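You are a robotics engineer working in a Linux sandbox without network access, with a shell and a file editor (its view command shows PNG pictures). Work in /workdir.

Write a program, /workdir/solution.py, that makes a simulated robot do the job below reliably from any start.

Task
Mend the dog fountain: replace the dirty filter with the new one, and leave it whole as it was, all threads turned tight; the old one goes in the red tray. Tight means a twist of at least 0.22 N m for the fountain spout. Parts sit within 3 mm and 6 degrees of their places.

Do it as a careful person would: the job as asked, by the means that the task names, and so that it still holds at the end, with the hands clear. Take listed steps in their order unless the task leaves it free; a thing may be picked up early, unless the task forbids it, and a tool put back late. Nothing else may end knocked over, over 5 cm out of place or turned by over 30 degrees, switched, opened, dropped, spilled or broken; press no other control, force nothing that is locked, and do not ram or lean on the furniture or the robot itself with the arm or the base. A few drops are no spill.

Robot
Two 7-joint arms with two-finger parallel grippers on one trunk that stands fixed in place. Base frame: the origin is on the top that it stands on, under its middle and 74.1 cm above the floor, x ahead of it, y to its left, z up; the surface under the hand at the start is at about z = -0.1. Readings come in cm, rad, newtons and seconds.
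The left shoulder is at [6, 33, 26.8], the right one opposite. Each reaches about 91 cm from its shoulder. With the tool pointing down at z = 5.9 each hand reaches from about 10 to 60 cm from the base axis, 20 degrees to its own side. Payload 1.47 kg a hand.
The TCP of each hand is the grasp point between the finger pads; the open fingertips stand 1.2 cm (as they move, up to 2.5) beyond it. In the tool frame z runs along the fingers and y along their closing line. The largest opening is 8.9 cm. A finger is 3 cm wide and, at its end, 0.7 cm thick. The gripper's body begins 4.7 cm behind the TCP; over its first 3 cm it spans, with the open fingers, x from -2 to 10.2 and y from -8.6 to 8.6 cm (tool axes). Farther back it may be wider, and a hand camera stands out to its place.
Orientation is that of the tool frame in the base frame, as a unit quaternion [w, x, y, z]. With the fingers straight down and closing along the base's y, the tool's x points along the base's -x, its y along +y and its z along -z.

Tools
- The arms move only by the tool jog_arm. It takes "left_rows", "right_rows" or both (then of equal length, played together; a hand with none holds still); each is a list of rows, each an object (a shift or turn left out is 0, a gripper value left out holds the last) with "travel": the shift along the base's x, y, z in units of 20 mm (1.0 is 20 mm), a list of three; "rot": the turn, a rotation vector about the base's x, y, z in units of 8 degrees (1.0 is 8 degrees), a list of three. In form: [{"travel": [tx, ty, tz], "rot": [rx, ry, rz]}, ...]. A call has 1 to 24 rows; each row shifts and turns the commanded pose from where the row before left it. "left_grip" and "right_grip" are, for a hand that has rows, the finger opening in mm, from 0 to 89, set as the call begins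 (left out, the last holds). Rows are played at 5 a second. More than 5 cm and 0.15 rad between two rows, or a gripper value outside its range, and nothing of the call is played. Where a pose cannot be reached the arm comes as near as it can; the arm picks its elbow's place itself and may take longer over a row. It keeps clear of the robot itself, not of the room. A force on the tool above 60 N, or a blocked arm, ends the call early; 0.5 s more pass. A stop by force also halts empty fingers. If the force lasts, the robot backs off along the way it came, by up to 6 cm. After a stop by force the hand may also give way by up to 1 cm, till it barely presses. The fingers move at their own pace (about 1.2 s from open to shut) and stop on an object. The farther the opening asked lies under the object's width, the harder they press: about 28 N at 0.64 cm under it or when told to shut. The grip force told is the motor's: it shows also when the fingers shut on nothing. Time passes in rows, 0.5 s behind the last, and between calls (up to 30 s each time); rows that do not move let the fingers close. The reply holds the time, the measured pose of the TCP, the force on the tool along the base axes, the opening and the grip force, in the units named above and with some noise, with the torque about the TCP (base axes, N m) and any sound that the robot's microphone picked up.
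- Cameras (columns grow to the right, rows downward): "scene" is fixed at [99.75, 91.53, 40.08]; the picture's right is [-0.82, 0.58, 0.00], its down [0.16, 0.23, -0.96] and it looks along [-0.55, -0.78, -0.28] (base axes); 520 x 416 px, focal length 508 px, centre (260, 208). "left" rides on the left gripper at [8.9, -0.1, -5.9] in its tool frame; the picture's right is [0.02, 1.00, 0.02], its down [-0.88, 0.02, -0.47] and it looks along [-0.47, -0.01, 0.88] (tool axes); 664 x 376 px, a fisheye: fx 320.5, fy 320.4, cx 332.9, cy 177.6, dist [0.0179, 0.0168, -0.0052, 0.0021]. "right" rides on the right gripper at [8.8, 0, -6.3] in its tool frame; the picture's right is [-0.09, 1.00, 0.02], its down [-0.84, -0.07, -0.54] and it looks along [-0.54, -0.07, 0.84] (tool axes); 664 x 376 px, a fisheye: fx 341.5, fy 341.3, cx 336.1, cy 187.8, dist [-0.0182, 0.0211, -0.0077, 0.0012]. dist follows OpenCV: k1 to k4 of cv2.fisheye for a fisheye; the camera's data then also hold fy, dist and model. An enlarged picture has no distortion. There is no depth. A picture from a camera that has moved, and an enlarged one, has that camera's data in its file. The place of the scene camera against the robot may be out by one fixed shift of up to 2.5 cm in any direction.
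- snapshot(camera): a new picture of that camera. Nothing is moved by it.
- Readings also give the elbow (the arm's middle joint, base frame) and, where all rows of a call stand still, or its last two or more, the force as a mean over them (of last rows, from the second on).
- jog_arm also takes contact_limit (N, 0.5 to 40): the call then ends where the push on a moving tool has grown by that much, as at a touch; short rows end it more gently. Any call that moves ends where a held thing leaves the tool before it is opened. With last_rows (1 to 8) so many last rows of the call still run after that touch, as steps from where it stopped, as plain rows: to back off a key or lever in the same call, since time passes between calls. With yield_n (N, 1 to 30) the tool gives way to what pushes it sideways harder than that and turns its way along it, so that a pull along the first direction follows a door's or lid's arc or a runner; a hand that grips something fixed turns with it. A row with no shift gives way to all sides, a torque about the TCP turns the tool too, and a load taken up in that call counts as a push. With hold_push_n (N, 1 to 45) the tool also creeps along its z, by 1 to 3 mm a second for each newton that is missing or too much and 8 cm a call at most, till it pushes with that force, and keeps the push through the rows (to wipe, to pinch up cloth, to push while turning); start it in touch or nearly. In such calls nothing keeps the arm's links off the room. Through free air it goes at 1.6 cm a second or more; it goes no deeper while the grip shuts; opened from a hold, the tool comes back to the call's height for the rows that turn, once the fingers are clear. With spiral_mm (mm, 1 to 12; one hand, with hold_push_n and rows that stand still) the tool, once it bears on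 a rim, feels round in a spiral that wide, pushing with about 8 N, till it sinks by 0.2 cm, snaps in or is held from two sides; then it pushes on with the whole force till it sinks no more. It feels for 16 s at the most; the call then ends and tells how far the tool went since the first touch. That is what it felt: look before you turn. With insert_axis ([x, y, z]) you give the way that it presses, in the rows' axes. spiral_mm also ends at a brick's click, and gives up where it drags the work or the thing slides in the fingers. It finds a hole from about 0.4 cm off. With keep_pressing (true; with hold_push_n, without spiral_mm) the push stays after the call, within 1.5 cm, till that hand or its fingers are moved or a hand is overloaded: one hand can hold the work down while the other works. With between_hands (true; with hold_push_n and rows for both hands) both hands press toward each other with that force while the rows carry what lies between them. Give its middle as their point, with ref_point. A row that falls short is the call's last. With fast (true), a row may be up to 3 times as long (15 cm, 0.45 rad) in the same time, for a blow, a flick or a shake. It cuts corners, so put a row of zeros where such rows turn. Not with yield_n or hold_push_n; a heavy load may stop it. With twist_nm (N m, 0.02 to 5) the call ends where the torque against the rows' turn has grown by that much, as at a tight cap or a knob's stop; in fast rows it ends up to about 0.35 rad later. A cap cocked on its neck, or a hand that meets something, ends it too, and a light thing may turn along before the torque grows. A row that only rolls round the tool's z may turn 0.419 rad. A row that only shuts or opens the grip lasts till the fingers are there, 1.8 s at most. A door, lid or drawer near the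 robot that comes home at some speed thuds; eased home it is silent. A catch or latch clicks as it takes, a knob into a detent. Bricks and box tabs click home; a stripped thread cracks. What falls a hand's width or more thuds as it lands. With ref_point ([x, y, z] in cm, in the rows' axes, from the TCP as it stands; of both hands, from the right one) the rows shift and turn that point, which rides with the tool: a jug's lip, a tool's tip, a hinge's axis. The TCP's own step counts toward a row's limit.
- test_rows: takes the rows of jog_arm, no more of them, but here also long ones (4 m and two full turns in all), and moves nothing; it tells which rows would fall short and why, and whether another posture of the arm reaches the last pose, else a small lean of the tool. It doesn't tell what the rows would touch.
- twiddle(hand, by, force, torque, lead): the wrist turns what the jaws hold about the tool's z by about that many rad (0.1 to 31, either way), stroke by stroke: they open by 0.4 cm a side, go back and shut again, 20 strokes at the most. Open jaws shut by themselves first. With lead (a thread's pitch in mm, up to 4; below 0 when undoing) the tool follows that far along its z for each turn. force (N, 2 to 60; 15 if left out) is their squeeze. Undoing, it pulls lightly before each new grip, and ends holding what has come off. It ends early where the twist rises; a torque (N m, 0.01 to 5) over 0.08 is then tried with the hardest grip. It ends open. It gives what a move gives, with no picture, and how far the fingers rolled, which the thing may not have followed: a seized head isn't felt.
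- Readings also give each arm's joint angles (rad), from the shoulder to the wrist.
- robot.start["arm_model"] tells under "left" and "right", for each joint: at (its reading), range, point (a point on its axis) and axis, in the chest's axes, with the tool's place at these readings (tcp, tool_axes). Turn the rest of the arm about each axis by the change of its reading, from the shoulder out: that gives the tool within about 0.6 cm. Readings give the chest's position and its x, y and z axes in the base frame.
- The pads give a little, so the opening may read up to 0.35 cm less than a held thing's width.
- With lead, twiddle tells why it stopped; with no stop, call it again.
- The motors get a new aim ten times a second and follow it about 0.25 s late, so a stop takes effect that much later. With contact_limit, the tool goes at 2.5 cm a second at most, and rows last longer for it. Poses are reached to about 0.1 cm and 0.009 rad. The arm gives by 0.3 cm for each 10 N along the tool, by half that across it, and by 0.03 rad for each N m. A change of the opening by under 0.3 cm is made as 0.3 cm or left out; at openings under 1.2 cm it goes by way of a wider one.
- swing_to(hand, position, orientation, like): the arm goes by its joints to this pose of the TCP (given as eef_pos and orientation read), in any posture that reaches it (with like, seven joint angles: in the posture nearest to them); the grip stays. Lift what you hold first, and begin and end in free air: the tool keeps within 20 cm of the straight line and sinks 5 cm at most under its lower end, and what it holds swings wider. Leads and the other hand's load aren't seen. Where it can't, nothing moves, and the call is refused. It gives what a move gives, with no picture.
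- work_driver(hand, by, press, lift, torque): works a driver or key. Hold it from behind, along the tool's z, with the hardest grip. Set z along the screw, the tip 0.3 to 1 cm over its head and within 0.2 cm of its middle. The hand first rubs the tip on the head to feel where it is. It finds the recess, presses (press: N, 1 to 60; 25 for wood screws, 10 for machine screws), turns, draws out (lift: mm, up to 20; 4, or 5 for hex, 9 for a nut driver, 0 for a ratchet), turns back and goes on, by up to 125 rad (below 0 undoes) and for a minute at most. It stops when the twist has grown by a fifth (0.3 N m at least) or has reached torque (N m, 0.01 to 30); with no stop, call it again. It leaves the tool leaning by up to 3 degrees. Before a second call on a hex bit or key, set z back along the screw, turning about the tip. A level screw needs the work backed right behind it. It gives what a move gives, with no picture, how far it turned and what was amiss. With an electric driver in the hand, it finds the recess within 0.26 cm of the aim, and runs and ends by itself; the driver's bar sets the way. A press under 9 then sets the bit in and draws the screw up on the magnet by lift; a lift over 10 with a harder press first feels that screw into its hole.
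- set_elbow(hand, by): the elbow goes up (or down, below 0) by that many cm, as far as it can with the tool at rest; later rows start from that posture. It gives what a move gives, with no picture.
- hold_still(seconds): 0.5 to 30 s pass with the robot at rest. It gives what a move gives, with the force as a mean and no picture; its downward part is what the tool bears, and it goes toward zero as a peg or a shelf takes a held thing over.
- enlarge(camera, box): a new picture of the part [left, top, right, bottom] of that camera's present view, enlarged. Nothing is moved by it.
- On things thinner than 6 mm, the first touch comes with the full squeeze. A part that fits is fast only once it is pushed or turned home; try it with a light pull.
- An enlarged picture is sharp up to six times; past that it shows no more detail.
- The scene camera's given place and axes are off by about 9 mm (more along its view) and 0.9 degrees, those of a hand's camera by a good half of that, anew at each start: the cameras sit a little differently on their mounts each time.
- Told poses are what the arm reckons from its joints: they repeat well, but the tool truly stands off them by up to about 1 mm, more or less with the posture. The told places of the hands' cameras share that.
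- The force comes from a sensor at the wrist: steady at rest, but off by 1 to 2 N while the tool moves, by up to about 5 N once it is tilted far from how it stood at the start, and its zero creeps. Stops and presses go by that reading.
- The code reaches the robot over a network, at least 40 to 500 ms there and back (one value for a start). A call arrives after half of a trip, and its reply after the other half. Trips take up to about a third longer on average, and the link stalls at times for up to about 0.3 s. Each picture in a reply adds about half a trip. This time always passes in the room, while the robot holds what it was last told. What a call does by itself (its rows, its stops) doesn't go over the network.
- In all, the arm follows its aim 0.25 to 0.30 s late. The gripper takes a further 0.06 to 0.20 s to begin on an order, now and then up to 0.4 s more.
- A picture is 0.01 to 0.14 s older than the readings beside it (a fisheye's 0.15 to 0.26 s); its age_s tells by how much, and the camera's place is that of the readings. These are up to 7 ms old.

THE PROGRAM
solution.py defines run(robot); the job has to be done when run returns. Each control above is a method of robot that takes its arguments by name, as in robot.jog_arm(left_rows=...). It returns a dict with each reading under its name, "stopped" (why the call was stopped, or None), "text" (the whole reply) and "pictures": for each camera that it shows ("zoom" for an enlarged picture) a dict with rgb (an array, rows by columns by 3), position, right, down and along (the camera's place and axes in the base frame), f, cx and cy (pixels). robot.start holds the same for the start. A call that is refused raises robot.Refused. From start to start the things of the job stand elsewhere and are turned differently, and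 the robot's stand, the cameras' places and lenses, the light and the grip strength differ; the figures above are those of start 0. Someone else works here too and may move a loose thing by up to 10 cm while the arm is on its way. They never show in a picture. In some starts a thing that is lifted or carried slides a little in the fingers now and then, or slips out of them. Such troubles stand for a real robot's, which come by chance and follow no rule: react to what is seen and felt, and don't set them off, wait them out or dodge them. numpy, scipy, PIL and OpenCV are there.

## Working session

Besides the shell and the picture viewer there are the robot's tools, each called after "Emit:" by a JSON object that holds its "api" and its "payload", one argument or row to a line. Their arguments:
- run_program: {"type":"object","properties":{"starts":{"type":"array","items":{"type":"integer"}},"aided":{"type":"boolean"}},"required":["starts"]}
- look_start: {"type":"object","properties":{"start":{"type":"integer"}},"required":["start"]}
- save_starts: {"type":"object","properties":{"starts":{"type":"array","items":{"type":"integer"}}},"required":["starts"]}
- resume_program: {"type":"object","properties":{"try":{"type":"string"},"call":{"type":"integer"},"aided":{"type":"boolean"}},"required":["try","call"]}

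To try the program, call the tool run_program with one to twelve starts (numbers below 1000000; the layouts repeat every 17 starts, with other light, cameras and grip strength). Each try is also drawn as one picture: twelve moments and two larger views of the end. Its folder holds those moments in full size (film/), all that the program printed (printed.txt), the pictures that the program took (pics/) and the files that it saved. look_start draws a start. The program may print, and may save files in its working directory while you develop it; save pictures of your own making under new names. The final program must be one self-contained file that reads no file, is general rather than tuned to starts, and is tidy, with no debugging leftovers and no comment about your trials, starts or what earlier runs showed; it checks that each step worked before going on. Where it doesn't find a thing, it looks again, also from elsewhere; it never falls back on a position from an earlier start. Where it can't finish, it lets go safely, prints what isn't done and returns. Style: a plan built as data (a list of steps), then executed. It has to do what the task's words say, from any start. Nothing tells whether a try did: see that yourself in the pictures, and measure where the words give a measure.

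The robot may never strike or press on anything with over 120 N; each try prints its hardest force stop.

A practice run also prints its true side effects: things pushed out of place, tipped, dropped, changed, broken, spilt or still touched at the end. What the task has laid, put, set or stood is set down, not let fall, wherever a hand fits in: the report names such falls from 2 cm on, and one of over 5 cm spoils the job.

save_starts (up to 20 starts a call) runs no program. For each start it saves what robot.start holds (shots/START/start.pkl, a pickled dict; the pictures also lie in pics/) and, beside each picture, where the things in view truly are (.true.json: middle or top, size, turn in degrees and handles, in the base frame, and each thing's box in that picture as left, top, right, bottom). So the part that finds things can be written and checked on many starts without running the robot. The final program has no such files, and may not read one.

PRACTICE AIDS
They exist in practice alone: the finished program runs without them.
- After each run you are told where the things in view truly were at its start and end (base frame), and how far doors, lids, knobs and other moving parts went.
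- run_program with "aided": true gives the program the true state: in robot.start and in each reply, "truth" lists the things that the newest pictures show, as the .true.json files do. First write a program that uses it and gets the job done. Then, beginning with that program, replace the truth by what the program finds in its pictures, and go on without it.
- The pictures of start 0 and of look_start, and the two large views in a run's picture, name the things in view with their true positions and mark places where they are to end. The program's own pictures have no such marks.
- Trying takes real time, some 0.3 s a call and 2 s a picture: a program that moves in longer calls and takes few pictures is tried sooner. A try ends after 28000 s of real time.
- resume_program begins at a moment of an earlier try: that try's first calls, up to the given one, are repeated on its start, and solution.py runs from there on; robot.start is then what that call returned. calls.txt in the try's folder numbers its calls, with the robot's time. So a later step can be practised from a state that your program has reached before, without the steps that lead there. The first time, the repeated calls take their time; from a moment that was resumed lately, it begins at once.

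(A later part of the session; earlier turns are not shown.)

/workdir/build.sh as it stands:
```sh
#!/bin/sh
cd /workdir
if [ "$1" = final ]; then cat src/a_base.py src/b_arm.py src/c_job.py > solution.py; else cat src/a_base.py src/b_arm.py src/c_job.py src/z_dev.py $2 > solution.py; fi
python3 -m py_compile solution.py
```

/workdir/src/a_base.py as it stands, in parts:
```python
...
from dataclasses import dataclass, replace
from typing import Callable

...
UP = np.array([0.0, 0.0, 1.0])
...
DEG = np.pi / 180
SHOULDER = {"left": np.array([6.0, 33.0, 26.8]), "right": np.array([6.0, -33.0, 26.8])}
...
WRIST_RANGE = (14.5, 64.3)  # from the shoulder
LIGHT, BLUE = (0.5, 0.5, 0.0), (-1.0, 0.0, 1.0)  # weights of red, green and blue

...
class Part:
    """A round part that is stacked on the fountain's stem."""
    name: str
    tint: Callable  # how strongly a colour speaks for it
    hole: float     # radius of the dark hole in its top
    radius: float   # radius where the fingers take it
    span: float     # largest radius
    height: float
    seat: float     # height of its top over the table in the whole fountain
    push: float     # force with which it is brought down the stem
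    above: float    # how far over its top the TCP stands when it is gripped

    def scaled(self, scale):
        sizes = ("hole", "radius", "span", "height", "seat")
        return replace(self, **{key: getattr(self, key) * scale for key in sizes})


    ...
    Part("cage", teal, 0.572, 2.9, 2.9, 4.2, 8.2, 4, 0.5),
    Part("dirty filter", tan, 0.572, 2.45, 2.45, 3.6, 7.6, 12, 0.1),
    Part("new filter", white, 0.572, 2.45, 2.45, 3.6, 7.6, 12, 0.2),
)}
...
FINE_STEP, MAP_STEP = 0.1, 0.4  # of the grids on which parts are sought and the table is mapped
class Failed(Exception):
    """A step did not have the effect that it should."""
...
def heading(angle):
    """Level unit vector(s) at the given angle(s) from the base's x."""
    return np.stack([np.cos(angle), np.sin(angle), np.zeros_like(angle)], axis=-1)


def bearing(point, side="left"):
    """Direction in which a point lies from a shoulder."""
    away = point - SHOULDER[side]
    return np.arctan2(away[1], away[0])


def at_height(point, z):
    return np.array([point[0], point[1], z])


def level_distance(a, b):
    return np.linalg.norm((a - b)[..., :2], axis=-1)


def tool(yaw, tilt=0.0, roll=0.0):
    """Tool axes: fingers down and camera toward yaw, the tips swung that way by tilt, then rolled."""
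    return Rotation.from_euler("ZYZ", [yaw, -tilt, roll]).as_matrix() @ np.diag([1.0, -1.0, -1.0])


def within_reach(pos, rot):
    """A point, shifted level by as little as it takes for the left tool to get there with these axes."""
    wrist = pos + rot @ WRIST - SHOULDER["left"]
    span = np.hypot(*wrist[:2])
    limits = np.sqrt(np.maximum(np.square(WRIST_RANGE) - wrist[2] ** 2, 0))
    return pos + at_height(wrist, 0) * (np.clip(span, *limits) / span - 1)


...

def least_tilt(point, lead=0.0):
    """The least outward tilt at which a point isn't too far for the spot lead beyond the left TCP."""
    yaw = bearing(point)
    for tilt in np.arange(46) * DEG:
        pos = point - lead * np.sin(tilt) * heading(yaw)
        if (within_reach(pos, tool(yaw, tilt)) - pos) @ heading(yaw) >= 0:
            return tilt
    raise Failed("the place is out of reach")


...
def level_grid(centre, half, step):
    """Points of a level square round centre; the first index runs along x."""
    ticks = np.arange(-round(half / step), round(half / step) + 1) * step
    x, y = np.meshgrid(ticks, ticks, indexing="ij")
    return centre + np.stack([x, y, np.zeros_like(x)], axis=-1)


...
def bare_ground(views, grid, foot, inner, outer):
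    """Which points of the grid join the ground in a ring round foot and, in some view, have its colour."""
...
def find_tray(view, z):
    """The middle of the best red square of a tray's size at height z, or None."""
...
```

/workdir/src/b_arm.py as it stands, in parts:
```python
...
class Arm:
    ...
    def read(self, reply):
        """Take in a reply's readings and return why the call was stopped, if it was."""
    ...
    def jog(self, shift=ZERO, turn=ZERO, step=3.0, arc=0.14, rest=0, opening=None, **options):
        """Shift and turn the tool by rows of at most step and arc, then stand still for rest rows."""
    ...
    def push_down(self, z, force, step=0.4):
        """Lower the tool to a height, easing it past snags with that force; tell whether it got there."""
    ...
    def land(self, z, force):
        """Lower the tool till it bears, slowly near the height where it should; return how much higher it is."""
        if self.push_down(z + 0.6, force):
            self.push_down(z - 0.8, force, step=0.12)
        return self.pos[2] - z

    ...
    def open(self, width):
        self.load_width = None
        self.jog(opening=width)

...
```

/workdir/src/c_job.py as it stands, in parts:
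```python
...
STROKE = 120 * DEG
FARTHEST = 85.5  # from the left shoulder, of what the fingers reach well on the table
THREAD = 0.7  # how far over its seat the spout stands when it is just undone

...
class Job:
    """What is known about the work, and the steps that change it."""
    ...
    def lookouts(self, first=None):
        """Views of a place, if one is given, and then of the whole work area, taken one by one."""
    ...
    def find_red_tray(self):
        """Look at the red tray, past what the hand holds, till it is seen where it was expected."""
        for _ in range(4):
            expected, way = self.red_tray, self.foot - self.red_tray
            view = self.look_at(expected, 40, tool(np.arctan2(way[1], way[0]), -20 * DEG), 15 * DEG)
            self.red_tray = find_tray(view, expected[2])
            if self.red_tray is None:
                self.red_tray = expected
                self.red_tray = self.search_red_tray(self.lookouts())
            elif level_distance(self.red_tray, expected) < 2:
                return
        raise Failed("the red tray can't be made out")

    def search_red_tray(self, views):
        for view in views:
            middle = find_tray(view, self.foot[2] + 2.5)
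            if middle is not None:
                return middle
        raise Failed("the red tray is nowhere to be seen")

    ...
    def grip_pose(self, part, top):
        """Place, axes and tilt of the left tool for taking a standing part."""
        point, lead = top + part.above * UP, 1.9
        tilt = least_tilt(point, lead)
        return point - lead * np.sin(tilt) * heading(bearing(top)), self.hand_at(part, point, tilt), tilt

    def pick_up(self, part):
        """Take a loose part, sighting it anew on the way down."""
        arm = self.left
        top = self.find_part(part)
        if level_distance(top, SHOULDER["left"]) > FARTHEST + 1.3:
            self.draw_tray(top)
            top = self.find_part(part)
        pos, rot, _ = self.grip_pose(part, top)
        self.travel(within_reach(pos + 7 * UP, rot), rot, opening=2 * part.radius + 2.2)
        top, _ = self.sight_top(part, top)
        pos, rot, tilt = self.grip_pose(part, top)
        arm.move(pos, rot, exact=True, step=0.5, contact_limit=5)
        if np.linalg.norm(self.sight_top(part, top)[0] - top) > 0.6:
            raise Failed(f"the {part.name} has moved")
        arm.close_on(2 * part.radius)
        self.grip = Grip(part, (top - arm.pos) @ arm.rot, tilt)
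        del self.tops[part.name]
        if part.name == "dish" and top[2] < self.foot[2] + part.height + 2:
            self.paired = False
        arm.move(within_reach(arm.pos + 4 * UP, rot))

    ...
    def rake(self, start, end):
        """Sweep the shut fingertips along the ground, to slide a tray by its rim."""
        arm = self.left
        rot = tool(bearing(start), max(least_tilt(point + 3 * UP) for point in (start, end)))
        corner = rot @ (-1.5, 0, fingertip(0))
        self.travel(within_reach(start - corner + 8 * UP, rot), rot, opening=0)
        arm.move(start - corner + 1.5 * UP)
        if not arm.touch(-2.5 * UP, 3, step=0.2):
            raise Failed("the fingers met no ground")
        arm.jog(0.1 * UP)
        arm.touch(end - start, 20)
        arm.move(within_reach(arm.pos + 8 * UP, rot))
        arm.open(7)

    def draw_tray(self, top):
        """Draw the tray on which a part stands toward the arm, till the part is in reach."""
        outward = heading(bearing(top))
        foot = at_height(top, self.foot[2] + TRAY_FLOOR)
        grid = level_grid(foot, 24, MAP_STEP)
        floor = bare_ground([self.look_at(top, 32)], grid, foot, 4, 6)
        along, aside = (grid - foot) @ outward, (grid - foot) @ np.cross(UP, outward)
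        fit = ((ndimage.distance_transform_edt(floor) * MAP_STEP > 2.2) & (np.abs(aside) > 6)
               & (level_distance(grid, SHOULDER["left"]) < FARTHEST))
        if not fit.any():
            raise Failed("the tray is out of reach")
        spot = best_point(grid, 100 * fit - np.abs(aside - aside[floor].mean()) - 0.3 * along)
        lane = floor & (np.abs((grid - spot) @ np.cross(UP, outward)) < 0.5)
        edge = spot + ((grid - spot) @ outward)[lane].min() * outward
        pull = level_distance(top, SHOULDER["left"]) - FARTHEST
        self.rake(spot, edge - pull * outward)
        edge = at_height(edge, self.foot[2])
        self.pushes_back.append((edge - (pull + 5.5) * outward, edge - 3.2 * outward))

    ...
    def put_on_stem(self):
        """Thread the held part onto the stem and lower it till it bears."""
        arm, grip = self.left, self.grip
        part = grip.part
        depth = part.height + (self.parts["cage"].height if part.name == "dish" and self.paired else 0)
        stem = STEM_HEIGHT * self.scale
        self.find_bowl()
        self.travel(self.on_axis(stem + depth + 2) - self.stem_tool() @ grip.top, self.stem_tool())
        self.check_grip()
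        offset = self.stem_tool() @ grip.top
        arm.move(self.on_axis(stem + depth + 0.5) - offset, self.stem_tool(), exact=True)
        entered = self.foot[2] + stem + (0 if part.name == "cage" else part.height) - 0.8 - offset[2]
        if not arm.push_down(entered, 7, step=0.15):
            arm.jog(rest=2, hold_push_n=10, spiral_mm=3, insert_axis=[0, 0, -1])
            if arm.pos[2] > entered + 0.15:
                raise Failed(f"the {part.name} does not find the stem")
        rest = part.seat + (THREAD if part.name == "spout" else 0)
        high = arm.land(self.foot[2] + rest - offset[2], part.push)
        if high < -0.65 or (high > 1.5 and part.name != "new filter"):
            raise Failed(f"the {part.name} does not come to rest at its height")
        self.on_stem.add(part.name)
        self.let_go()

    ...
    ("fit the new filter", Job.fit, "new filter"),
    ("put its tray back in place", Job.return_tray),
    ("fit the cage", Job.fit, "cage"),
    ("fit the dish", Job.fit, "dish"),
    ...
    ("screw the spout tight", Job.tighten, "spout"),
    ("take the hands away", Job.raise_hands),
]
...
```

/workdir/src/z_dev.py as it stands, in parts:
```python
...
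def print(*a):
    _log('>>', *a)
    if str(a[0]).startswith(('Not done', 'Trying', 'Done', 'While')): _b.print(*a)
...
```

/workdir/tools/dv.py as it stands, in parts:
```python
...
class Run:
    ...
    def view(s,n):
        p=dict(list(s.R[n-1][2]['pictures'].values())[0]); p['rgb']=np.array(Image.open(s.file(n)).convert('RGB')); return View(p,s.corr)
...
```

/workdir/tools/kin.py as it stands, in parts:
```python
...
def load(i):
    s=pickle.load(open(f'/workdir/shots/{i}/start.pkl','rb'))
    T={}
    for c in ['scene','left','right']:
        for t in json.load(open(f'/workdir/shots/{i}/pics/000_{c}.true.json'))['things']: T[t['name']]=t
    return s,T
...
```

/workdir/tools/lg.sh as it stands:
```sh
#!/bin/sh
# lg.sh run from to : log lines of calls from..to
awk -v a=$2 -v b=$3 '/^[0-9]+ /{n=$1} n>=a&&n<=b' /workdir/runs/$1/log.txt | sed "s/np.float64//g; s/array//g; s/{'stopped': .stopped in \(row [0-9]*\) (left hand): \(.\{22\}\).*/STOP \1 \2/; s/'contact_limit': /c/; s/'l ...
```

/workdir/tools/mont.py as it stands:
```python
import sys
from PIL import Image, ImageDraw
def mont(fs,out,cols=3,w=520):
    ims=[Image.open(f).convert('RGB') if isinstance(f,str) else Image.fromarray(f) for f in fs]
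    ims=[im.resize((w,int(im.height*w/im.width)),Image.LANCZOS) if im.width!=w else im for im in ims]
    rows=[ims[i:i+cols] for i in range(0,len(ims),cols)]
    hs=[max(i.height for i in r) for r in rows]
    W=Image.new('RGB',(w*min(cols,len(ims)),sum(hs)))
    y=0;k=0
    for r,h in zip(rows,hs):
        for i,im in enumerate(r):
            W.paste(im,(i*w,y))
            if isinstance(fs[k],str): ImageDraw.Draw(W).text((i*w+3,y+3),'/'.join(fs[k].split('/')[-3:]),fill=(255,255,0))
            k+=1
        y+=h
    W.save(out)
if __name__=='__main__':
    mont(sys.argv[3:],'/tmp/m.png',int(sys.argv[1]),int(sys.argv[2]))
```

View /tmp/a.png

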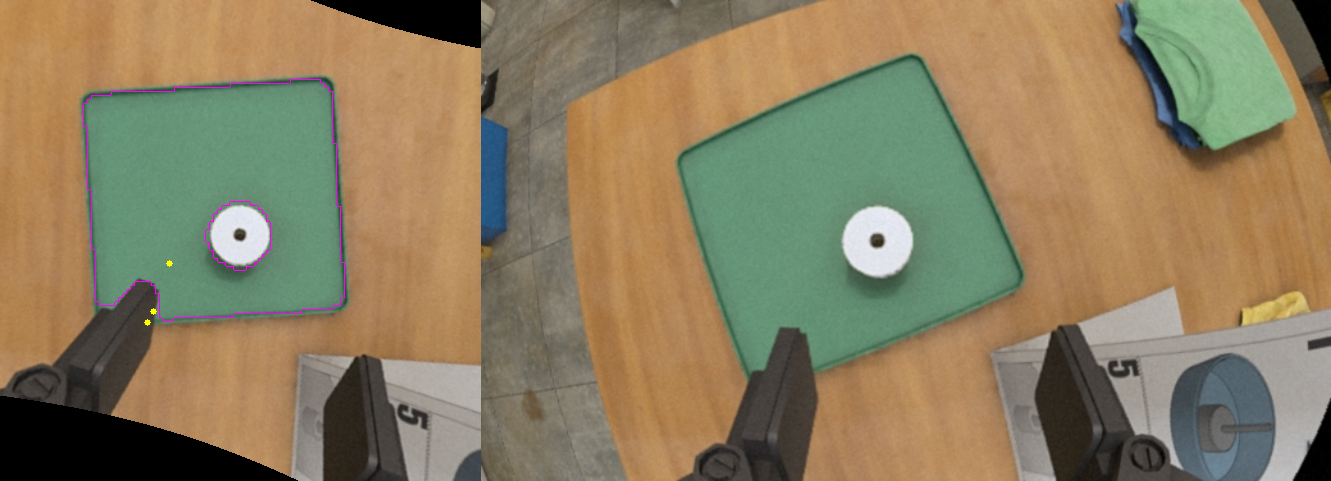

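```bash
cd /workdir && tools/lg.sh 025_start46 228 236 q | cut -c1-150; grep "T fountain bowl" runs/025_start46/log.txt | head -20; for s in 35 42 47; do echo == $s; grep ">> feel_top\|>> Try\|>> grip" runs/025_start$s/log.txt | tr '\n' ';'; echo; awk '/^[0-9]+ /{n=$1} /^== /{printf "%s@%s ", $2, n}' runs/025_start$s/log.txt; echo; done
```

```text
228 453.8 jog l  [53.38 28.99 24.23] F [-0.1 0.5 -0.7] w 5.0 q [-1.3  0.3  1.2  1.9  0.4  1.3 -1.9] 
      T new filter [53.2 27.9 22.0] 0 -52.0 [20.1 23.9]
229 456.0 swi l  [53.41 28.99 24.26] F [-0.4 0.6 -0.9] w 5.0 q [-0.4  0.2  0.2  1.9  0.6  1.4 -2.1] 
230 snapshot {'camera': 'left'}
   foot [54.09 16.14 -0.42] scale 1.063 corr 
231 458.5 jog l  [54.22 17.28 22.93] F [-0.3 0.8 -0.8] w 5.0 q [-0.2  0.2  0.3  2.   0.7  1.2 -2. ] 
      T new filter [54.1 16.1 20.7] 1 -53.0 [18.8 22.6]
232 460.1 jog l  [54.21 17.23 19.31] F [-0.3 0.7 -0.2] w 5.0 q [-0.2  0.2  0.3  2.   0.7  1.1 -2. ] 
      T new filter [54.1 16.1 17.1] 0 -52.0 [15.2 19.0]
    == check_grip
233 enlarge {'camera': 'left'}
>> grip [0.71 0.   0.94] 38.8
234 461.6 jog l  [54.32 17.29 17.8] F [-0.8 0.5 -0.5] w 5.0 q [-0.2  0.2  0.3  2.   0.7  1.1 -2. ] 
      T new filter [54.2 16.1 15.6] 0 -52.0 [13.6 17.5]
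235 463.1 jog l  [54.16 17.32 17.86] F [-0.4 0.5 -0.6] w 5.0 q [-0.2  0.2  0.3  2.   0.7  1.1 -2. ] 
      T new filter [54.0 16.2 15.6] 0 -52.0 [13.7 17.5]
236 465.6 jog l {c7} [54.22 17.31 17.17] F [0.1 0.4 0.3] w 5.0 q [-0.2  0.2  0.3  2.   0.7  1.1 -2. ] STOP row 9 the force on the tool 
      T new filter [54.1 16.1 14.9] 0 -52.0 [13.0 16.9]
      T fountain bowl [54.5, 16.4, 6.4] 0 168.0 [-0.4, 13.2]
      T fountain bowl [54.2, 16.4, 6.4] 0 170.0 [-0.4, 13.2]
      T fountain bowl [54.1, 16.2, 6.4] 0 169.0 [-0.4, 13.2]
      T fountain bowl [54.4, 16.3, 6.4] 0 169.0 [-0.4, 13.2]
      T fountain bowl [54.7, 16.1, 6.4] 0 169.0 [-0.4, 13.2]
      T fountain bowl [54.9, 16.0, 6.4] 0 169.0 [-0.4, 13.2]
      T fountain bowl [55.1, 16.0, 6.4] 0 169.0 [-0.4, 13.2]
== 35
>> grip [-0.37  0.02  0.54] -1.3;>> grip [-0.04  0.02  0.92] 0.0;>> grip [0.02 0.05 0.58] -0.0;>> grip [-0.09  0.04  0.11] -0.4;>> grip [0.2  0.04 0.45] 11.2;>> feel_top -0.08;>> Trying to fit the cage: the cage is no longer where it was;>> grip [0.11 0.04 0.53] 0.4;>> feel_top -0.04;>> grip [-0.12  0.05  0.88] 0.1;>> feel_top -0.03;>> grip [-0.03  0.03  0.28] -0.6;>> feel_top 0.43;
raise_hands@ find_fountain@4 survey@23 lay_aside@33 lay_aside@99 lay_aside@120 discard@138 fit@180 return_tray@218 fit@218 recover@228 fit@231 fit@268 fit@304 tighten@343 raise_hands@415 
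== 42
>> grip [-0.05 -0.01  0.69] -0.5;>> grip [-0.18 -0.    0.97] 0.3;>> grip [-0.05  0.01  0.35] 0.0;>> grip [ 0.86 -0.02  0.9 ] 41.1;>> feel_top 0.07;>> grip [-0.03 -0.03  0.78] -0.3;>> feel_top 0.05;>> grip [ 0.   -0.01  0.15] -0.8;>> feel_top 0.27;
raise_hands@ find_fountain@4 survey@23 lay_aside@33 lay_aside@98 lay_aside@115 discard@115 fit@150 return_tray@186 fit@186 fit@186 fit@222 tighten@258 raise_hands@317 
== 47
>> grip [-0.06 -0.02  0.55] -0.4;>> grip [-0.09 -0.01  1.  ] 0.1;>> grip [-0.05 -0.04  0.24] -0.0;>> grip [ 0.79 -0.02  0.78] 35.9;>> feel_top -0.05;>> grip [-0.07 -0.04  0.91] 0.0;>> feel_top -0.05;>> Trying to fit the spout: the spout is no longer where it was;>> grip [-0.05 -0.04  0.21] -0.1;>> feel_top 0.17;
raise_hands@ find_fountain@4 survey@23 lay_aside@33 lay_aside@93 lay_aside@110 discard@110 fit@145 return_tray@194 fit@203 fit@203 fit@237 recover@247 fit@250 tighten@282 raise_hands@341 
```

```bash
cd /workdir && cat > /tmp/t2.py <<'E'
import glob,pickle,numpy as np,re,os
for d in sorted(glob.glob('/workdir/runs/*')):
    if not os.path.exists(d+'/rec.pkl'): continue
    R=pickle.load(open(d+'/rec.pkl','rb'))
    out=[]
    for i,(n,k,r) in enumerate(R):
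        if n=='jog_arm' and 'left_rows' in k and k.get('contact_limit',0)>=10 and k['left_rows'][0].get('travel',[0,0,0])[2]!=0:
            out.append((i+1,k['contact_limit'],r['left_wrist_force'][2],'S' if r['stopped'] else ''))
    if out: print(d[-11:],[o[1:] for o in out if abs(o[2])>1.5])
E
python3 /tmp/t2.py
```

```text
/016_start1 []
/017_start0 []
/017_start1 [(18, -4.8, 'S')]
/017_start2 []
/017_start3 [(18, -5.3, 'S')]
/018_start0 [(10, 4.3, ''), (14, 12.9, '')]
/018_start1 []
/019_start1 []
019_start12 []
019_start13 []
/019_start3 [(10, 2.9, '')]
/019_start4 [(10, 2.1, '')]
021_start35 []
021_start36 []
021_start38 [(10, -3.3, 'S'), (10, 3.8, ''), (14, 1.7, 'S'), (14, -1.9, 'S')]
021_start39 []
021_start40 [(10, 2.8, ''), (10, 2.6, 'S'), (14, 2.1, 'S')]
021_start41 [(10, 3.0, ''), (10, 10.1, ''), (14, -1.7, 'S')]
021_start43 [(10, 2.7, ''), (10, 2.1, 'S'), (14, 1.9, 'S'), (14, 1.6, 'S')]
021_start44 []
021_start46 [(10, -2.9, 'S'), (10, -5.9, 'S'), (10, -4.1, 'S'), (10, -4.5, 'S')]
021_start47 [(10, 2.8, '')]
021_start48 [(10, 1.6, '')]
025_start35 []
025_start42 [(12, 2.6, ''), (12, 2.1, 'S'), (12, 2.1, 'S')]
025_start46 [(30, -12.9, ''), (12, 9.5, '')]
025_start47 [(12, 2.8, '')]
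```

```bash
cd /workdir && python3 - <<'E'
import re,pickle
R=pickle.load(open('runs/025_start46/rec.pkl','rb'))
print([l for l in R[237][2]['text'].split('\n') if 'tool' in l])
def sub(f,a,b):
    s=open(f).read(); assert s.count(a)==1,(f,a,s.count(a)); open(f,'w').write(s.replace(a,b))
A,B,C='src/a_base.py','src/b_arm.py','src/c_job.py'
sub(A,'''    push: float     # force with which it is brought down the stem''','''    push: float     # most force with which it is brought down the stem''')
sub(A,'3.6, 7.6, 12, 0.1)','3.6, 7.6, 30, 0.1)')
sub(A,'3.6, 7.6, 12, 0.2)','3.6, 7.6, 30, 0.2)')
sub(A,'''LIGHT, BLUE =''','''MOST_TILT = 45 * DEG  # of the left tool, for things that stand far off
LIGHT, BLUE =''')
sub(A,'''def least_tilt(point, lead=0.0):
    """The least outward tilt at which a point isn't too far for the spot lead beyond the left TCP."""
    yaw = bearing(point)
    for tilt in np.arange(46) * DEG:
        pos = point - lead * np.sin(tilt) * heading(yaw)
        if (within_reach(pos, tool(yaw, tilt)) - pos) @ heading(yaw) >= 0:
            return tilt
    raise Failed("the place is out of reach")
''','''def overreach(point, tilt, lead):
    """By how much a point is too far for the spot lead beyond the left TCP, at an outward tilt."""
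    yaw = bearing(point)
    pos = point - lead * np.sin(tilt) * heading(yaw)
    return (pos - within_reach(pos, tool(yaw, tilt))) @ heading(yaw)


def least_tilt(point, lead=0.0):
    for tilt in np.linspace(0, MOST_TILT, 46):
        if overreach(point, tilt, lead) <= 0:
            return tilt
    raise Failed("the place is out of reach")
''')
sub(B,'''            self.push_down(z - 0.8, force, step=0.12)
''','''            for push in sorted({min(force, 8), force}):
                if self.pos[2] > z + 0.25:
                    self.push_down(z - 0.8, push, step=0.12)
''')
sub(C,'''FARTHEST = 85.5  # from the left shoulder, of what the fingers reach well on the table
''','''LEAD = 1.9  # how far beyond the TCP a tilted hand takes a part
''')
sub(C,'''        point, lead = top + part.above * UP, 1.9
        tilt = least_tilt(point, lead)
        return point - lead * np.sin(tilt)''','''        point = top + part.above * UP
        tilt = least_tilt(point, LEAD)
        return point - LEAD * np.sin(tilt)''')
sub(C,'''        if level_distance(top, SHOULDER["left"]) > FARTHEST + 1.3:
            self.draw_tray(top)
''','''        lack = overreach(top, MOST_TILT, LEAD)
        if lack > 0:
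            self.draw_tray(top, lack + 1.5)
''')
sub(C,'''        rot = tool(bearing(start), max(least_tilt(point + 3 * UP) for point in (start, end)))
''','''        rot = tool(bearing(start), MOST_TILT)
''')
sub(C,'''    def draw_tray(self, top):
        """Draw the tray on which a part stands toward the arm, till the part is in reach."""''','''    def draw_tray(self, top, pull):
        """Draw the tray on which a part stands that far toward the arm."""''')
sub(C,'''< FARTHEST))''','''< level_distance(top, SHOULDER["left"]) - pull))''')
sub(C,'''        lane = floor & (np.abs((grid - spot) @ np.cross(UP, outward)) < 0.5)
        edge = spot + ((grid - spot) @ outward)[lane].min() * outward
        pull = level_distance(top, SHOULDER["left"]) - FARTHEST
''','''        corners = cv2.boxPoints(cv2.minAreaRect(grid[floor][:, :2].astype(np.float32)))
        edge = spot
        while cv2.pointPolygonTest(corners, edge[:2].tolist(), True) > 0.3:
            edge = edge - 0.1 * outward
''')
sub(C,'''    ("put its tray back in place", Job.return_tray),
''','')
sub(C,'''    ("take the hands away"''','''    ("push the parts tray back if it was drawn", Job.return_tray),
    ("take the hands away"''')
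sub(C,'''        entered = self.foot[2] + stem + (0 if part.name == "cage" else part.height) - 0.8 - offset[2]
        if not arm.push_down(entered, 7, step=0.15):
            arm.jog(rest=2, hold_push_n=10, spiral_mm=3, insert_axis=[0, 0, -1])
            if arm.pos[2] > entered + 0.15:
                raise Failed(f"the {part.name} does not find the stem")
        rest = part.seat + (THREAD if part.name == "spout" else 0)
        high = arm.land(self.foot[2] + rest - offset[2], part.push)
        if high < -0.65 or (high > 1.5 and part.name != "new filter"):
            raise''','''        snug = part.name == "new filter"
        entered = self.foot[2] + stem + (0 if part.name == "cage" else part.height) - 0.8 - offset[2]
        if not arm.push_down(entered - 0.5 * snug, 18 if snug else 7, step=0.15):
            arm.jog(rest=2, hold_push_n=max(part.push, 10), spiral_mm=3, insert_axis=[0, 0, -1])
            if arm.pos[2] > entered + 0.15:
                raise Failed(f"the {part.name} does not find the stem")
        rest = part.seat + (THREAD if part.name == "spout" else 0)
        high = arm.land(self.foot[2] + rest - offset[2], part.push)
        if not (snug or -0.65 < high < 1.5):
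            raise''')
sub(C,'''            self.red_tray = find_tray(view, expected[2])
            if self.red_tray is None:
                self.red_tray = expected
                self.red_tray = self.search_red_tray(self.lookouts())
            elif level_distance(self.red_tray, expected) < 2:
''','''            self.red_tray = self.search_red_tray(chain([view], self.lookouts()))
            if level_distance(self.red_tray, expected) < 2:
''')
sub(A,'''from typing import''','''from itertools import chain
from typing import''')
E
./build.sh; cat > /tmp/t1.py <<'E'
exec(open('/workdir/tools/dv.py').read())
for r in (86.5,87,87.4,87.8,89.2):
    print(r,[round(overreach(at_height(SHOULDER['left']+r*heading(-0.3),z),MOST_TILT,LEAD),2) for z in (3,4,5)])
R=Run('025_start46')
v=R.view(178)
top=np.array([88.48,5.46,3.81]); foot=at_height(top,R.foot[2]+0.4)
grid=level_grid(foot,24,MAP_STEP)
floor=bare_ground([v],grid,foot,4,6)
print(cv2.minAreaRect(grid[floor][:, :2].astype(np.float32)))
c=cv2.boxPoints(cv2.minAreaRect(grid[floor][:, :2].astype(np.float32)))
print(cv2.pointPolygonTest(c,[86.2,12.6],True))
E
python3 /tmp/t1.py
```

```text
["left joints allow a turn about the tool's z of: [1.047, -5.061]", 'the left tool went since the first touch: [0.22, 0.11, -0.61]']
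86.5 [np.float64(0.0), np.float64(0.0), np.float64(0.0)]
87 [np.float64(0.0), np.float64(0.0), np.float64(0.0)]
87.4 [np.float64(0.0), np.float64(0.0), np.float64(0.0)]
87.8 [np.float64(0.39), np.float64(0.21), np.float64(0.05)]
89.2 [np.float64(1.79), np.float64(1.61), np.float64(1.45)]
((92.33575439453125, 8.023716926574707), (23.20183563232422, 25.03775405883789), 3.8140757083892822)
5.783161256472473
```

```bash
cd /workdir && sed -i 's/lack = overreach(top, MOST_TILT, LEAD)/lack = overreach(top, MOST_TILT, LEAD - 0.3)/; s/self.draw_tray(top, lack + 1.5)/self.draw_tray(top, lack + 1.3)/' src/c_job.py && ./build.sh
```

```text
(no output)
```

Emit:
{"api": "run_program", "payload": {
  "starts": [104,105,106,107,108,109,110,111,112,113,114,115]
}}

```text
start 104: the program ran to its end; ended at 466 s after 281 calls; force stops 0; side effects: none; picture: runs/026_start104/film.png
truly, at the start (base frame, cm): fountain bowl middle [45.6, 24.5, 5.9], turned -167.0 degrees; new filter middle [81.6, 3.1, 1.9], turned 139.0 degrees; filter cage middle [45.6, 24.5, 5.6], turned -167.0 degrees; drinking dish middle [45.6, 24.5, 8.9], turned -167.0 degrees; fountain spout middle [45.6, 24.5, 11.5], turned -167.0 degrees; dirty filter middle [45.6, 24.5, 5.3], turned -167.0 degrees; fountain scrap top [17.7, 9.3, 0.2], turned -177.0 degrees; dog fountain leaflet middle [48.5, -7.3, 13.0], turned -178.0 degrees; red tray middle [17.7, 9.3, 1.6], turned -177.0 degrees; yellow t-shirt middle [56.2, -31.4, 3.0], its own corners (two of the hem, then the upper outer ends) [[55.5, -23.5, -0.1], [56.5, -30.7, -0.1], [46.5, -36.6, -0.1], [63.7, -25.7, -0.1]], the middle of its top edge [54.2, -39.8, 0.3], 20% lying open
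truly, at the end (base frame, cm): fountain bowl middle [45.5, 24.3, 5.9], turned -166.0 degrees; new filter middle [45.5, 24.3, 5.3], turned 102.0 degrees; filter cage middle [45.6, 24.4, 5.6], turned -167.0 degrees; drinking dish middle [45.6, 24.4, 8.9], turned -167.0 degrees; fountain spout middle [26.8, 23.8, 1.2], turned 142.0 degrees; dirty filter middle [17.6, 9.1, 1.9], turned 58.0 degrees; fountain scrap top [17.7, 9.3, 0.2], turned -177.0 degrees; dog fountain leaflet middle [48.5, -7.3, 13.0], turned -178.0 degrees
Trying to fit the spout: the tray is out of reach
Trying to fit the spout: the left hand can't get to its place
Trying to fit the spout: the left hand can't get to its place
Trying to fit the spout: the left hand can't get to its place
Trying to fit the spout: the left hand can't get to its place
Not done: fit the spout; screw the spout tight; push the parts tray back if it was drawn; take the hands away

start 105: the program ran to its end; ended at 458 s after 279 calls; force stops 0; side effects: none; picture: runs/026_start105/film.png
truly, at the start (base frame, cm): fountain bowl middle [45.9, 24.9, 5.9], turned 132.0 degrees; new filter middle [78.1, -2.7, 1.8], turned -19.0 degrees; drinking dish middle [45.9, 24.9, 8.9], turned 132.0 degrees; fountain spout middle [45.9, 24.9, 11.7], turned 6.0 degrees; fountain scrap top [10.3, 13.0, 0.0], turned 167.0 degrees; dog fountain leaflet middle [43.6, -15.2, 12.9], turned 169.0 degrees
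truly, at the end (base frame, cm): fountain bowl middle [45.7, 25.0, 5.9], turned 134.0 degrees; filter cage middle [45.6, 25.0, 5.6], turned 133.0 degrees; drinking dish middle [45.6, 25.0, 8.9], turned 133.0 degrees; fountain spout middle [26.6, 23.3, 1.0], turned 94.0 degrees; dirty filter middle [10.3, 13.0, 1.8], turned -32.0 degrees; fountain scrap top [10.3, 13.0, 0.0], turned 167.0 degrees; dog fountain leaflet middle [43.6, -15.2, 12.9], turned 169.0 degrees
Trying to fit the spout: the left hand can't get to its place
Trying to fit the spout: the left hand can't get to its place
Trying to fit the spout: the left hand can't get to its place
Trying to fit the spout: the left hand can't get to its place
Trying to fit the spout: the left hand can't get to its place
Not done: fit the spout; screw the spout tight; push the parts tray back if it was drawn; take the hands away

start 106: the program ran to its end; ended at 706 s after 396 calls; force stops 0; side effects: none; picture: runs/026_start106/film.png
truly, at the start (base frame, cm): fountain bowl middle [49.5, 21.1, 5.8], turned 172.0 degrees; new filter middle [83.9, 10.2, 1.3], turned 125.0 degrees; filter cage middle [49.5, 21.1, 5.5], turned 172.0 degrees; drinking dish middle [49.5, 21.1, 9.1], turned 172.0 degrees; fountain spout middle [49.5, 21.1, 12.1], turned 43.0 degrees; dirty filter middle [49.5, 21.1, 5.2], turned 172.0 degrees; fountain scrap top [27.9, 15.0, -0.5], turned -151.0 degrees; dog fountain leaflet middle [49.1, -9.4, 12.3], turned 173.0 degrees; red tray middle [27.9, 15.0, 0.9], turned -151.0 degrees
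truly, at the end (base frame, cm): fountain bowl middle [49.1, 20.9, 5.8], turned 175.0 degrees; new filter middle [49.2, 20.9, 5.2], turned 82.0 degrees; filter cage middle [49.1, 20.9, 5.5], turned 176.0 degrees; drinking dish middle [49.2, 20.9, 9.1], turned -179.0 degrees; fountain spout middle [49.1, 20.9, 12.0], turned 94.0 degrees; dirty filter middle [27.7, 15.2, 1.4], turned 70.0 degrees; fountain scrap top [27.9, 15.0, -0.5], turned -151.0 degrees; dog fountain leaflet middle [49.1, -9.4, 12.3], turned 173.0 degrees; red tray middle [27.9, 15.0, 0.9], turned -151.0 degrees
Done: the new filter is in, the spout is tight and the old filter is in the red tray.

start 107: the program ran to its end; ended at 744 s after 368 calls; force stops 0; side effects: none; picture: runs/026_start107/film.png
truly, at the start (base frame, cm): fountain bowl middle [53.7, 23.5, 6.6], turned 160.0 degrees; new filter middle [81.8, 10.0, 2.2], turned 150.0 degrees; filter cage middle [53.7, 23.5, 6.3], turned 160.0 degrees; drinking dish middle [53.7, 23.5, 9.8], turned 160.0 degrees; fountain spout middle [53.7, 23.5, 12.7], turned 160.0 degrees; dirty filter middle [53.7, 23.5, 6.0], turned 160.0 degrees; fountain scrap top [17.9, 14.0, 0.4], turned 161.0 degrees; dog fountain leaflet middle [46.1, -8.2, 13.2], turned 175.0 degrees
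truly, at the end (base frame, cm): fountain bowl middle [55.6, 22.3, 6.6], turned 151.0 degrees; new filter middle [55.6, 22.3, 6.0], turned 118.0 degrees; filter cage middle [55.6, 22.3, 6.3], turned 152.0 degrees; drinking dish middle [55.6, 22.2, 9.8], turned 152.0 degrees; fountain spout middle [55.6, 22.3, 12.7], turned 61.0 degrees; dirty filter middle [18.1, 14.0, 2.2], turned 79.0 degrees; fountain scrap top [17.9, 14.0, 0.4], turned 161.0 degrees; dog fountain leaflet middle [46.1, -8.2, 13.2], turned 175.0 degrees
Done: the new filter is in, the spout is tight and the old filter is in the red tray.

start 108: the program ran to its end; ended at 592 s after 289 calls; force stops 0; side effects: none; picture: runs/026_start108/film.png
truly, at the start (base frame, cm): fountain bowl middle [49.9, 18.2, 6.8], turned 130.0 degrees; new filter middle [86.8, 1.9, 2.2], turned 102.0 degrees; filter cage middle [49.9, 18.2, 6.4], turned 130.0 degrees; drinking dish middle [49.9, 18.2, 10.1], turned 130.0 degrees; fountain spout middle [49.9, 18.2, 13.0], turned 130.0 degrees; dirty filter middle [49.9, 18.2, 6.1], turned 130.0 degrees; fountain scrap top [14.1, 11.0, 0.4], turned 172.0 degrees; dog fountain leaflet middle [52.0, -12.7, 13.2], turned 177.0 degrees
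truly, at the end (base frame, cm): fountain bowl middle [50.0, 17.8, 6.8], turned 128.0 degrees; new filter middle [50.0, 17.8, 6.1], turned 24.0 degrees; filter cage middle [50.1, 17.7, 6.4], turned 128.0 degrees; drinking dish middle [28.3, 24.6, 1.3], turned 97.0 degrees; fountain spout middle [70.0, 20.5, 1.5], turned 20.0 degrees; dirty filter middle [14.1, 10.9, 2.3], turned -8.0 degrees; fountain scrap top [14.1, 11.0, 0.4], turned 172.0 degrees; dog fountain leaflet middle [52.0, -12.7, 13.2], turned 177.0 degrees
Trying to fit the dish: the tray is out of reach
Trying to fit the dish: the tray is out of reach
Trying to fit the dish: the tray is out of reach
Trying to fit the dish: the tray is out of reach
Trying to fit the dish: the tray is out of reach
Not done: fit the dish; fit the spout; screw the spout tight; push the parts tray back if it was drawn; take the hands away

start 109: the program ran to its end; ended at 366 s after 184 calls; force stops 0; side effects: none; picture: runs/026_start109/film.png
truly, at the start (base frame, cm): fountain bowl middle [51.1, 14.8, 5.6], turned 137.0 degrees; new filter middle [78.1, 2.8, 1.7], turned -60.0 degrees; filter cage middle [51.1, 14.8, 5.3], turned 137.0 degrees; drinking dish middle [51.1, 14.8, 8.5], turned 137.0 degrees; fountain spout middle [51.1, 14.8, 11.2], turned 64.0 degrees; dirty filter middle [51.1, 14.8, 5.0], turned 137.0 degrees; fountain scrap top [16.8, 18.2, 0.0], turned -174.0 degrees; dog fountain leaflet middle [32.9, -13.8, 12.9], turned 168.0 degrees; red tray middle [16.8, 18.2, 1.3], turned -174.0 degrees; yellow t-shirt middle [44.1, -38.8, 2.8], its own corners (two of the hem, then the upper outer ends) [[45.5, -31.0, -0.2], [44.7, -38.2, -0.2], [33.4, -41.3, -0.3],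 [52.9, -35.2, -0.3]], the middle of its top edge [40.0, -46.4, 0.1], 20% lying open
truly, at the end (base frame, cm): fountain bowl middle [51.3, 14.5, 5.6], turned 135.0 degrees; new filter middle [78.1, 2.8, 1.7], turned -60.0 degrees; filter cage middle [33.2, 25.2, 1.6], turned 171.0 degrees; drinking dish middle [33.2, 25.2, 4.8], turned 171.0 degrees; fountain spout middle [68.9, 21.2, 1.0], turned -176.0 degrees; dirty filter middle [65.6, 5.9, 1.3], turned -2.0 degrees; fountain scrap top [16.8, 18.2, 0.0], turned -174.0 degrees; dog fountain leaflet middle [32.9, -13.8, 12.9], turned 168.0 degrees
Trying to put the dirty filter in the red tray: the left hand can't get to its place
Trying to put the dirty filter in the red tray: the left hand can't get to its place
Trying to put the dirty filter in the red tray: the left hand can't get to its place
Trying to put the dirty filter in the red tray: the left hand can't get to its place
Trying to put the dirty filter in the red tray: the left hand can't get to its place
Not done: put the dirty filter in the red tray; fit the new filter; fit the cage; fit the dish; fit the spout; screw the spout tight; push the parts tray back if it was drawn; take the hands away

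start 110: the program ran to its end; ended at 567 s after 320 calls; force stops 0; side effects: none; picture: runs/026_start110/film.png
truly, at the start (base frame, cm): fountain bowl middle [47.4, 16.2, 5.4], turned -163.0 degrees; new filter middle [89.8, 10.8, 1.5], turned -14.0 degrees; filter cage middle [47.4, 16.2, 5.1], turned -163.0 degrees; drinking dish middle [47.4, 16.2, 8.3], turned -163.0 degrees; fountain spout middle [47.4, 16.2, 10.8], turned -163.0 degrees; dirty filter middle [47.4, 16.2, 4.8], turned -163.0 degrees; fountain scrap top [21.4, 5.8, -0.2], turned 154.0 degrees; dog fountain leaflet middle [55.6, -10.4, 12.7], turned -179.0 degrees; red tray middle [21.4, 5.8, 1.2], turned 154.0 degrees
truly, at the end (base frame, cm): fountain bowl middle [47.7, 15.2, 5.4], turned -166.0 degrees; new filter middle [47.7, 15.2, 4.8], turned -106.0 degrees; filter cage middle [47.7, 15.2, 5.1], turned -166.0 degrees; drinking dish middle [47.7, 15.2, 8.3], turned -166.0 degrees; fountain spout middle [47.7, 15.2, 10.8], turned 112.0 degrees; dirty filter middle [21.3, 5.7, 1.5], turned 116.0 degrees; fountain scrap top [21.4, 5.7, -0.2], turned 154.0 degrees; dog fountain leaflet middle [55.6, -10.4, 12.7], turned -179.0 degrees
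Done: the new filter is in, the spout is tight and the old filter is in the red tray.

start 111: the program ran to its end; ended at 480 s after 293 calls; force stops 0; side effects: none; picture: runs/026_start111/film.png
truly, at the start (base frame, cm): fountain bowl middle [49.3, 14.8, 6.9], turned 146.0 degrees; new filter middle [85.0, -1.6, 2.3], turned 176.0 degrees; filter cage middle [49.3, 14.8, 6.6], turned 146.0 degrees; drinking dish middle [49.3, 14.8, 10.2], turned 146.0 degrees; fountain spout middle [49.3, 14.8, 13.3], turned -113.0 degrees; dirty filter middle [49.3, 14.8, 6.2], turned 146.0 degrees; fountain scrap top [17.0, 7.6, 0.3], turned 170.0 degrees; dog fountain leaflet middle [49.0, -18.9, 13.2], turned 166.0 degrees; red tray middle [17.0, 7.6, 1.7], turned 170.0 degrees
truly, at the end (base frame, cm): fountain bowl middle [48.9, 14.8, 6.9], turned 149.0 degrees; new filter middle [49.0, 14.8, 6.2], turned 99.0 degrees; filter cage middle [49.0, 14.8, 6.6], turned 147.0 degrees; drinking dish middle [27.6, 23.6, 1.4], turned 117.0 degrees; fountain spout middle [69.5, 18.0, 1.5], turned 8.0 degrees; dirty filter middle [17.2, 7.4, 2.3], turned 80.0 degrees; fountain scrap top [17.0, 7.6, 0.3], turned 170.0 degrees; dog fountain leaflet middle [49.0, -18.9, 13.2], turned 166.0 degrees
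Trying to fit the dish: the tray is out of reach
Trying to fit the dish: the tray is out of reach
Trying to fit the dish: the tray is out of reach
Trying to fit the dish: the tray is out of reach
Trying to fit the dish: the tray is out of reach
Not done: fit the dish; fit the spout; screw the spout tight; push the parts tray back if it was drawn; take the hands away

start 112: the program ran to its end; ended at 606 s after 330 calls; force stops 0; side effects: none; picture: runs/026_start112/film.png
truly, at the start (base frame, cm): fountain bowl middle [50.3, 13.3, 5.7], turned -164.0 degrees; new filter middle [80.5, -1.1, 1.8], turned 138.0 degrees; filter cage middle [50.3, 13.3, 5.5], turned -164.0 degrees; drinking dish middle [50.3, 13.3, 8.6], turned -164.0 degrees; fountain spout middle [50.3, 13.3, 11.4], turned 85.0 degrees; dirty filter middle [50.3, 13.3, 5.2], turned -164.0 degrees; fountain scrap top [17.5, 13.0, 0.1], turned 172.0 degrees; dog fountain leaflet middle [44.4, -12.3, 13.0], turned 168.0 degrees; yellow t-shirt middle [46.5, -37.1, 2.9], its own corners (two of the hem, then the upper outer ends) [[47.6, -29.3, -0.1], [47.0, -36.5, -0.1], [35.9, -40.0, -0.2], [55.1, -33.3, -0.2]], the middle of its top edge [42.6, -44.9, 0.2], 20% lying open; red tray middle [17.5, 13.0, 1.4], turned 172.0 degrees
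truly, at the end (base frame, cm): fountain bowl middle [51.1, 12.2, 5.7], turned -170.0 degrees; new filter middle [51.1, 12.2, 5.2], turned 99.0 degrees; filter cage middle [51.2, 12.2, 5.5], turned -169.0 degrees; drinking dish middle [51.2, 12.2, 8.6], turned -169.0 degrees; fountain spout middle [51.1, 12.2, 11.2], turned 101.0 degrees; dirty filter middle [17.7, 13.0, 1.8], turned 41.0 degrees; fountain scrap top [17.5, 13.0, 0.1], turned 172.0 degrees; dog fountain leaflet middle [44.4, -12.3, 13.0], turned 168.0 degrees
Done: the new filter is in, the spout is tight and the old filter is in the red tray.

start 113: the program ran to its end; ended at 374 s after 227 calls; force stops 0; side effects: none; picture: runs/026_start113/film.png
truly, at the start (base frame, cm): fountain bowl middle [48.8, 27.8, 6.0], turned -173.0 degrees; new filter middle [77.4, 28.4, 1.9], turned 72.0 degrees; filter cage middle [48.8, 27.8, 5.7], turned -173.0 degrees; drinking dish middle [48.8, 27.8, 8.9], turned -173.0 degrees; fountain spout middle [48.8, 27.8, 11.6], turned -81.0 degrees; dirty filter middle [48.8, 27.8, 5.4], turned -173.0 degrees; fountain scrap top [17.5, 12.4, 0.3], turned -164.0 degrees; dog fountain leaflet middle [52.4, -0.7, 13.1], turned -167.0 degrees; red tray middle [17.5, 12.4, 1.7], turned -164.0 degrees
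truly, at the end (base frame, cm): fountain bowl middle [49.0, 27.6, 6.0], turned -174.0 degrees; new filter middle [49.0, 27.6, 5.4], turned 67.0 degrees; filter cage middle [28.6, 30.4, 1.8], turned 141.0 degrees; drinking dish middle [28.6, 30.4, 5.1], turned 141.0 degrees; fountain spout middle [61.3, 43.0, 1.2], turned 57.0 degrees; dirty filter middle [17.5, 12.3, 2.0], turned 71.0 degrees; fountain scrap top [17.5, 12.4, 0.3], turned -164.0 degrees; dog fountain leaflet middle [52.4, -0.7, 13.1], turned -167.0 degrees
Trying to fit the dish: the tray is out of reach
Trying to fit the dish: the tray is out of reach
Trying to fit the dish: the tray is out of reach
Trying to fit the dish: the tray is out of reach
Trying to fit the dish: the tray is out of reach
Not done: fit the dish; fit the spout; screw the spout tight; push the parts tray back if it was drawn; take the hands away

start 114: the program ran to its end; ended at 777 s after 399 calls; force stops 0; side effects: none; picture: runs/026_start114/film.png
truly, at the start (base frame, cm): fountain bowl middle [54.5, 16.4, 6.4], turned 168.0 degrees; new filter middle [88.5, 5.5, 1.9], turned 30.0 degrees; filter cage middle [54.5, 16.4, 6.1], turned 168.0 degrees; drinking dish middle [54.5, 16.4, 9.7], turned 168.0 degrees; fountain spout middle [54.5, 16.4, 12.8], turned 108.0 degrees; dirty filter middle [54.5, 16.4, 5.8], turned 168.0 degrees; fountain scrap top [20.3, 7.5, 0.0], turned 162.0 degrees; dog fountain leaflet middle [55.5, -8.5, 12.9], turned 176.0 degrees; red tray middle [20.3, 7.5, 1.3], turned 162.0 degrees
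truly, at the end (base frame, cm): fountain bowl middle [54.1, 16.2, 6.4], turned 168.0 degrees; new filter middle [54.1, 16.2, 5.8], turned -56.0 degrees; filter cage middle [54.0, 16.2, 6.1], turned 168.0 degrees; drinking dish middle [54.2, 16.3, 9.7], turned 168.0 degrees; fountain spout middle [54.1, 16.2, 12.6], turned 59.0 degrees; dirty filter middle [20.2, 7.5, 1.9], turned 99.0 degrees; fountain scrap top [20.3, 7.5, 0.0], turned 162.0 degrees; dog fountain leaflet middle [55.5, -8.5, 12.9], turned 176.0 degrees
Done: the new filter is in, the spout is tight and the old filter is in the red tray.

start 115: the program ran to its end; ended at 693 s after 332 calls; force stops 0; side effects: none; picture: runs/026_start115/film.png
truly, at the start (base frame, cm): fountain bowl middle [53.5, 14.8, 5.8], turned 173.0 degrees; new filter middle [86.9, -4.5, 1.8], turned 41.0 degrees; filter cage middle [53.5, 14.8, 5.5], turned 173.0 degrees; drinking dish middle [53.5, 14.8, 8.7], turned 173.0 degrees; fountain spout middle [53.5, 14.8, 11.3], turned -102.0 degrees; dirty filter middle [53.5, 14.8, 5.2], turned 173.0 degrees; fountain scrap top [19.8, 13.8, 0.2], turned 151.0 degrees; dog fountain leaflet middle [52.8, -12.4, 13.0], turned 173.0 degrees; red tray middle [19.8, 13.8, 1.5], turned 151.0 degrees
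truly, at the end (base frame, cm): fountain bowl middle [55.4, 12.8, 5.8], turned 165.0 degrees; new filter middle [55.4, 12.8, 5.2], turned -31.0 degrees; filter cage middle [55.5, 12.7, 5.5], turned 167.0 degrees; drinking dish middle [55.5, 12.7, 8.7], turned 167.0 degrees; fountain spout middle [55.4, 12.8, 11.3], turned 50.0 degrees; dirty filter middle [19.9, 13.6, 1.8], turned 100.0 degrees; fountain scrap top [19.8, 13.8, 0.2], turned 151.0 degrees; dog fountain leaflet middle [52.8, -12.4, 13.0], turned 173.0 degrees
Done: the new filter is in, the spout is tight and the old filter is in the red tray.
```

```bash
cd /workdir && grep -n "lack" src/c_job.py && cat > /tmp/t1.py <<'E'
exec(open('/workdir/tools/dv.py').read())
for r in (20,22,23,24,25,30,40):
    print(r,round(overreach(at_height(SHOULDER['left']+r*heading(-0.3),3),MOST_TILT,LEAD-0.3),2))
E
python3 /tmp/t1.py; for s in 104 105 108 111 113; do echo $s $(grep -c "== draw_tray" runs/026_start$s/log.txt) $(grep ">> find_part" runs/026_start$s/log.txt | tail -1); done; grep -n ">> Try" runs/026_start109/log.txt | head -2; awk '/>> Try/{exit} {print}' runs/026_start109/log.txt | tail -14 | cut -c1-200
```

```text
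388:        lack = overreach(top, MOST_TILT, LEAD - 0.3)
389:        if lack > 0:
390:            self.draw_tray(top, lack + 1.3)
20 4.58
22 6.58
23 7.58
24 -8.52
25 -7.52
30 -2.52
40 0.0
104 5 >> find_part [26.88 23.8 2.62]
105 5 >> find_part [26.67 23.33 2.58]
108 5 >> find_part [28.41 24.59 2.82]
111 5 >> find_part [27.67 23.56 2.73]
113 5 >> find_part [28.58 30.38 6.39]
197:>> Trying to put the dirty filter in the red tray: the left hand can't get to its place
214:>> Trying to put the dirty filter in the red tray: the left hand can't get to its place
135 266.9 jog r  [38.84, 1.66, 36.87] F [0.1, 0.3, -0.3] Mz 0.0 w 2.48 q [ 0.5 -0.2  0.2  1.9  0.1  1.1  1.5] 
136 269.3 swi r  [31.96, -16.99, 42.99] F [-0.1, 0.5, 0.1] Mz -0.01 w 2.48 q [ 0.5 -0.7  0.   2.2  0.   1.5  1.5] 
  == find_red_tray
137 270.8 jog l  [51.29, 14.51, 19.89] F [0.1, 0.3, -0.2] Mz 0.03 w 4.51 q [ 0.3  0.1  0.1  2.  -0.   1.   1.2] 
138 273.5 jog l  [31.89, 15.87, 29.18] F [-0.3, 0.8, 0.2] Mz 0.05 w 4.51 q [ 0.3 -0.3  0.1  2.1  0.2  1.6  0.3] 
139 snapshot {'camera': 'left'}
    == search_red_tray
  == set_down
140 276.4 jog l  [17.2, 18.41, 19.95] F [0.1, 0.3, -0.1] Mz 0.02 w 4.51 q [ 0.5 -1.2  0.3  2.9  0.3  1.4  0.7] 
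141 278.6 jog l  [17.13, 18.3, 9.53] F [0.0, 0.3, 0.0] Mz 0.03 w 4.47 q [ 0.7 -1.   0.4  3.2  0.4  1.   0.8] 
    == check_grip
142 enlarge {'camera': 'left'}
>> grip [-0.04 -0.01  0.27] -0.3
143 280.1 jog l {'contact_limit': 3} [17.11, 18.37, 9.17] F [0.1, 0.2, -0.1] Mz 0.03 w 4.47 q [ 0.6 -1.   0.4  3.2  0.4  1.   0.8] 
```

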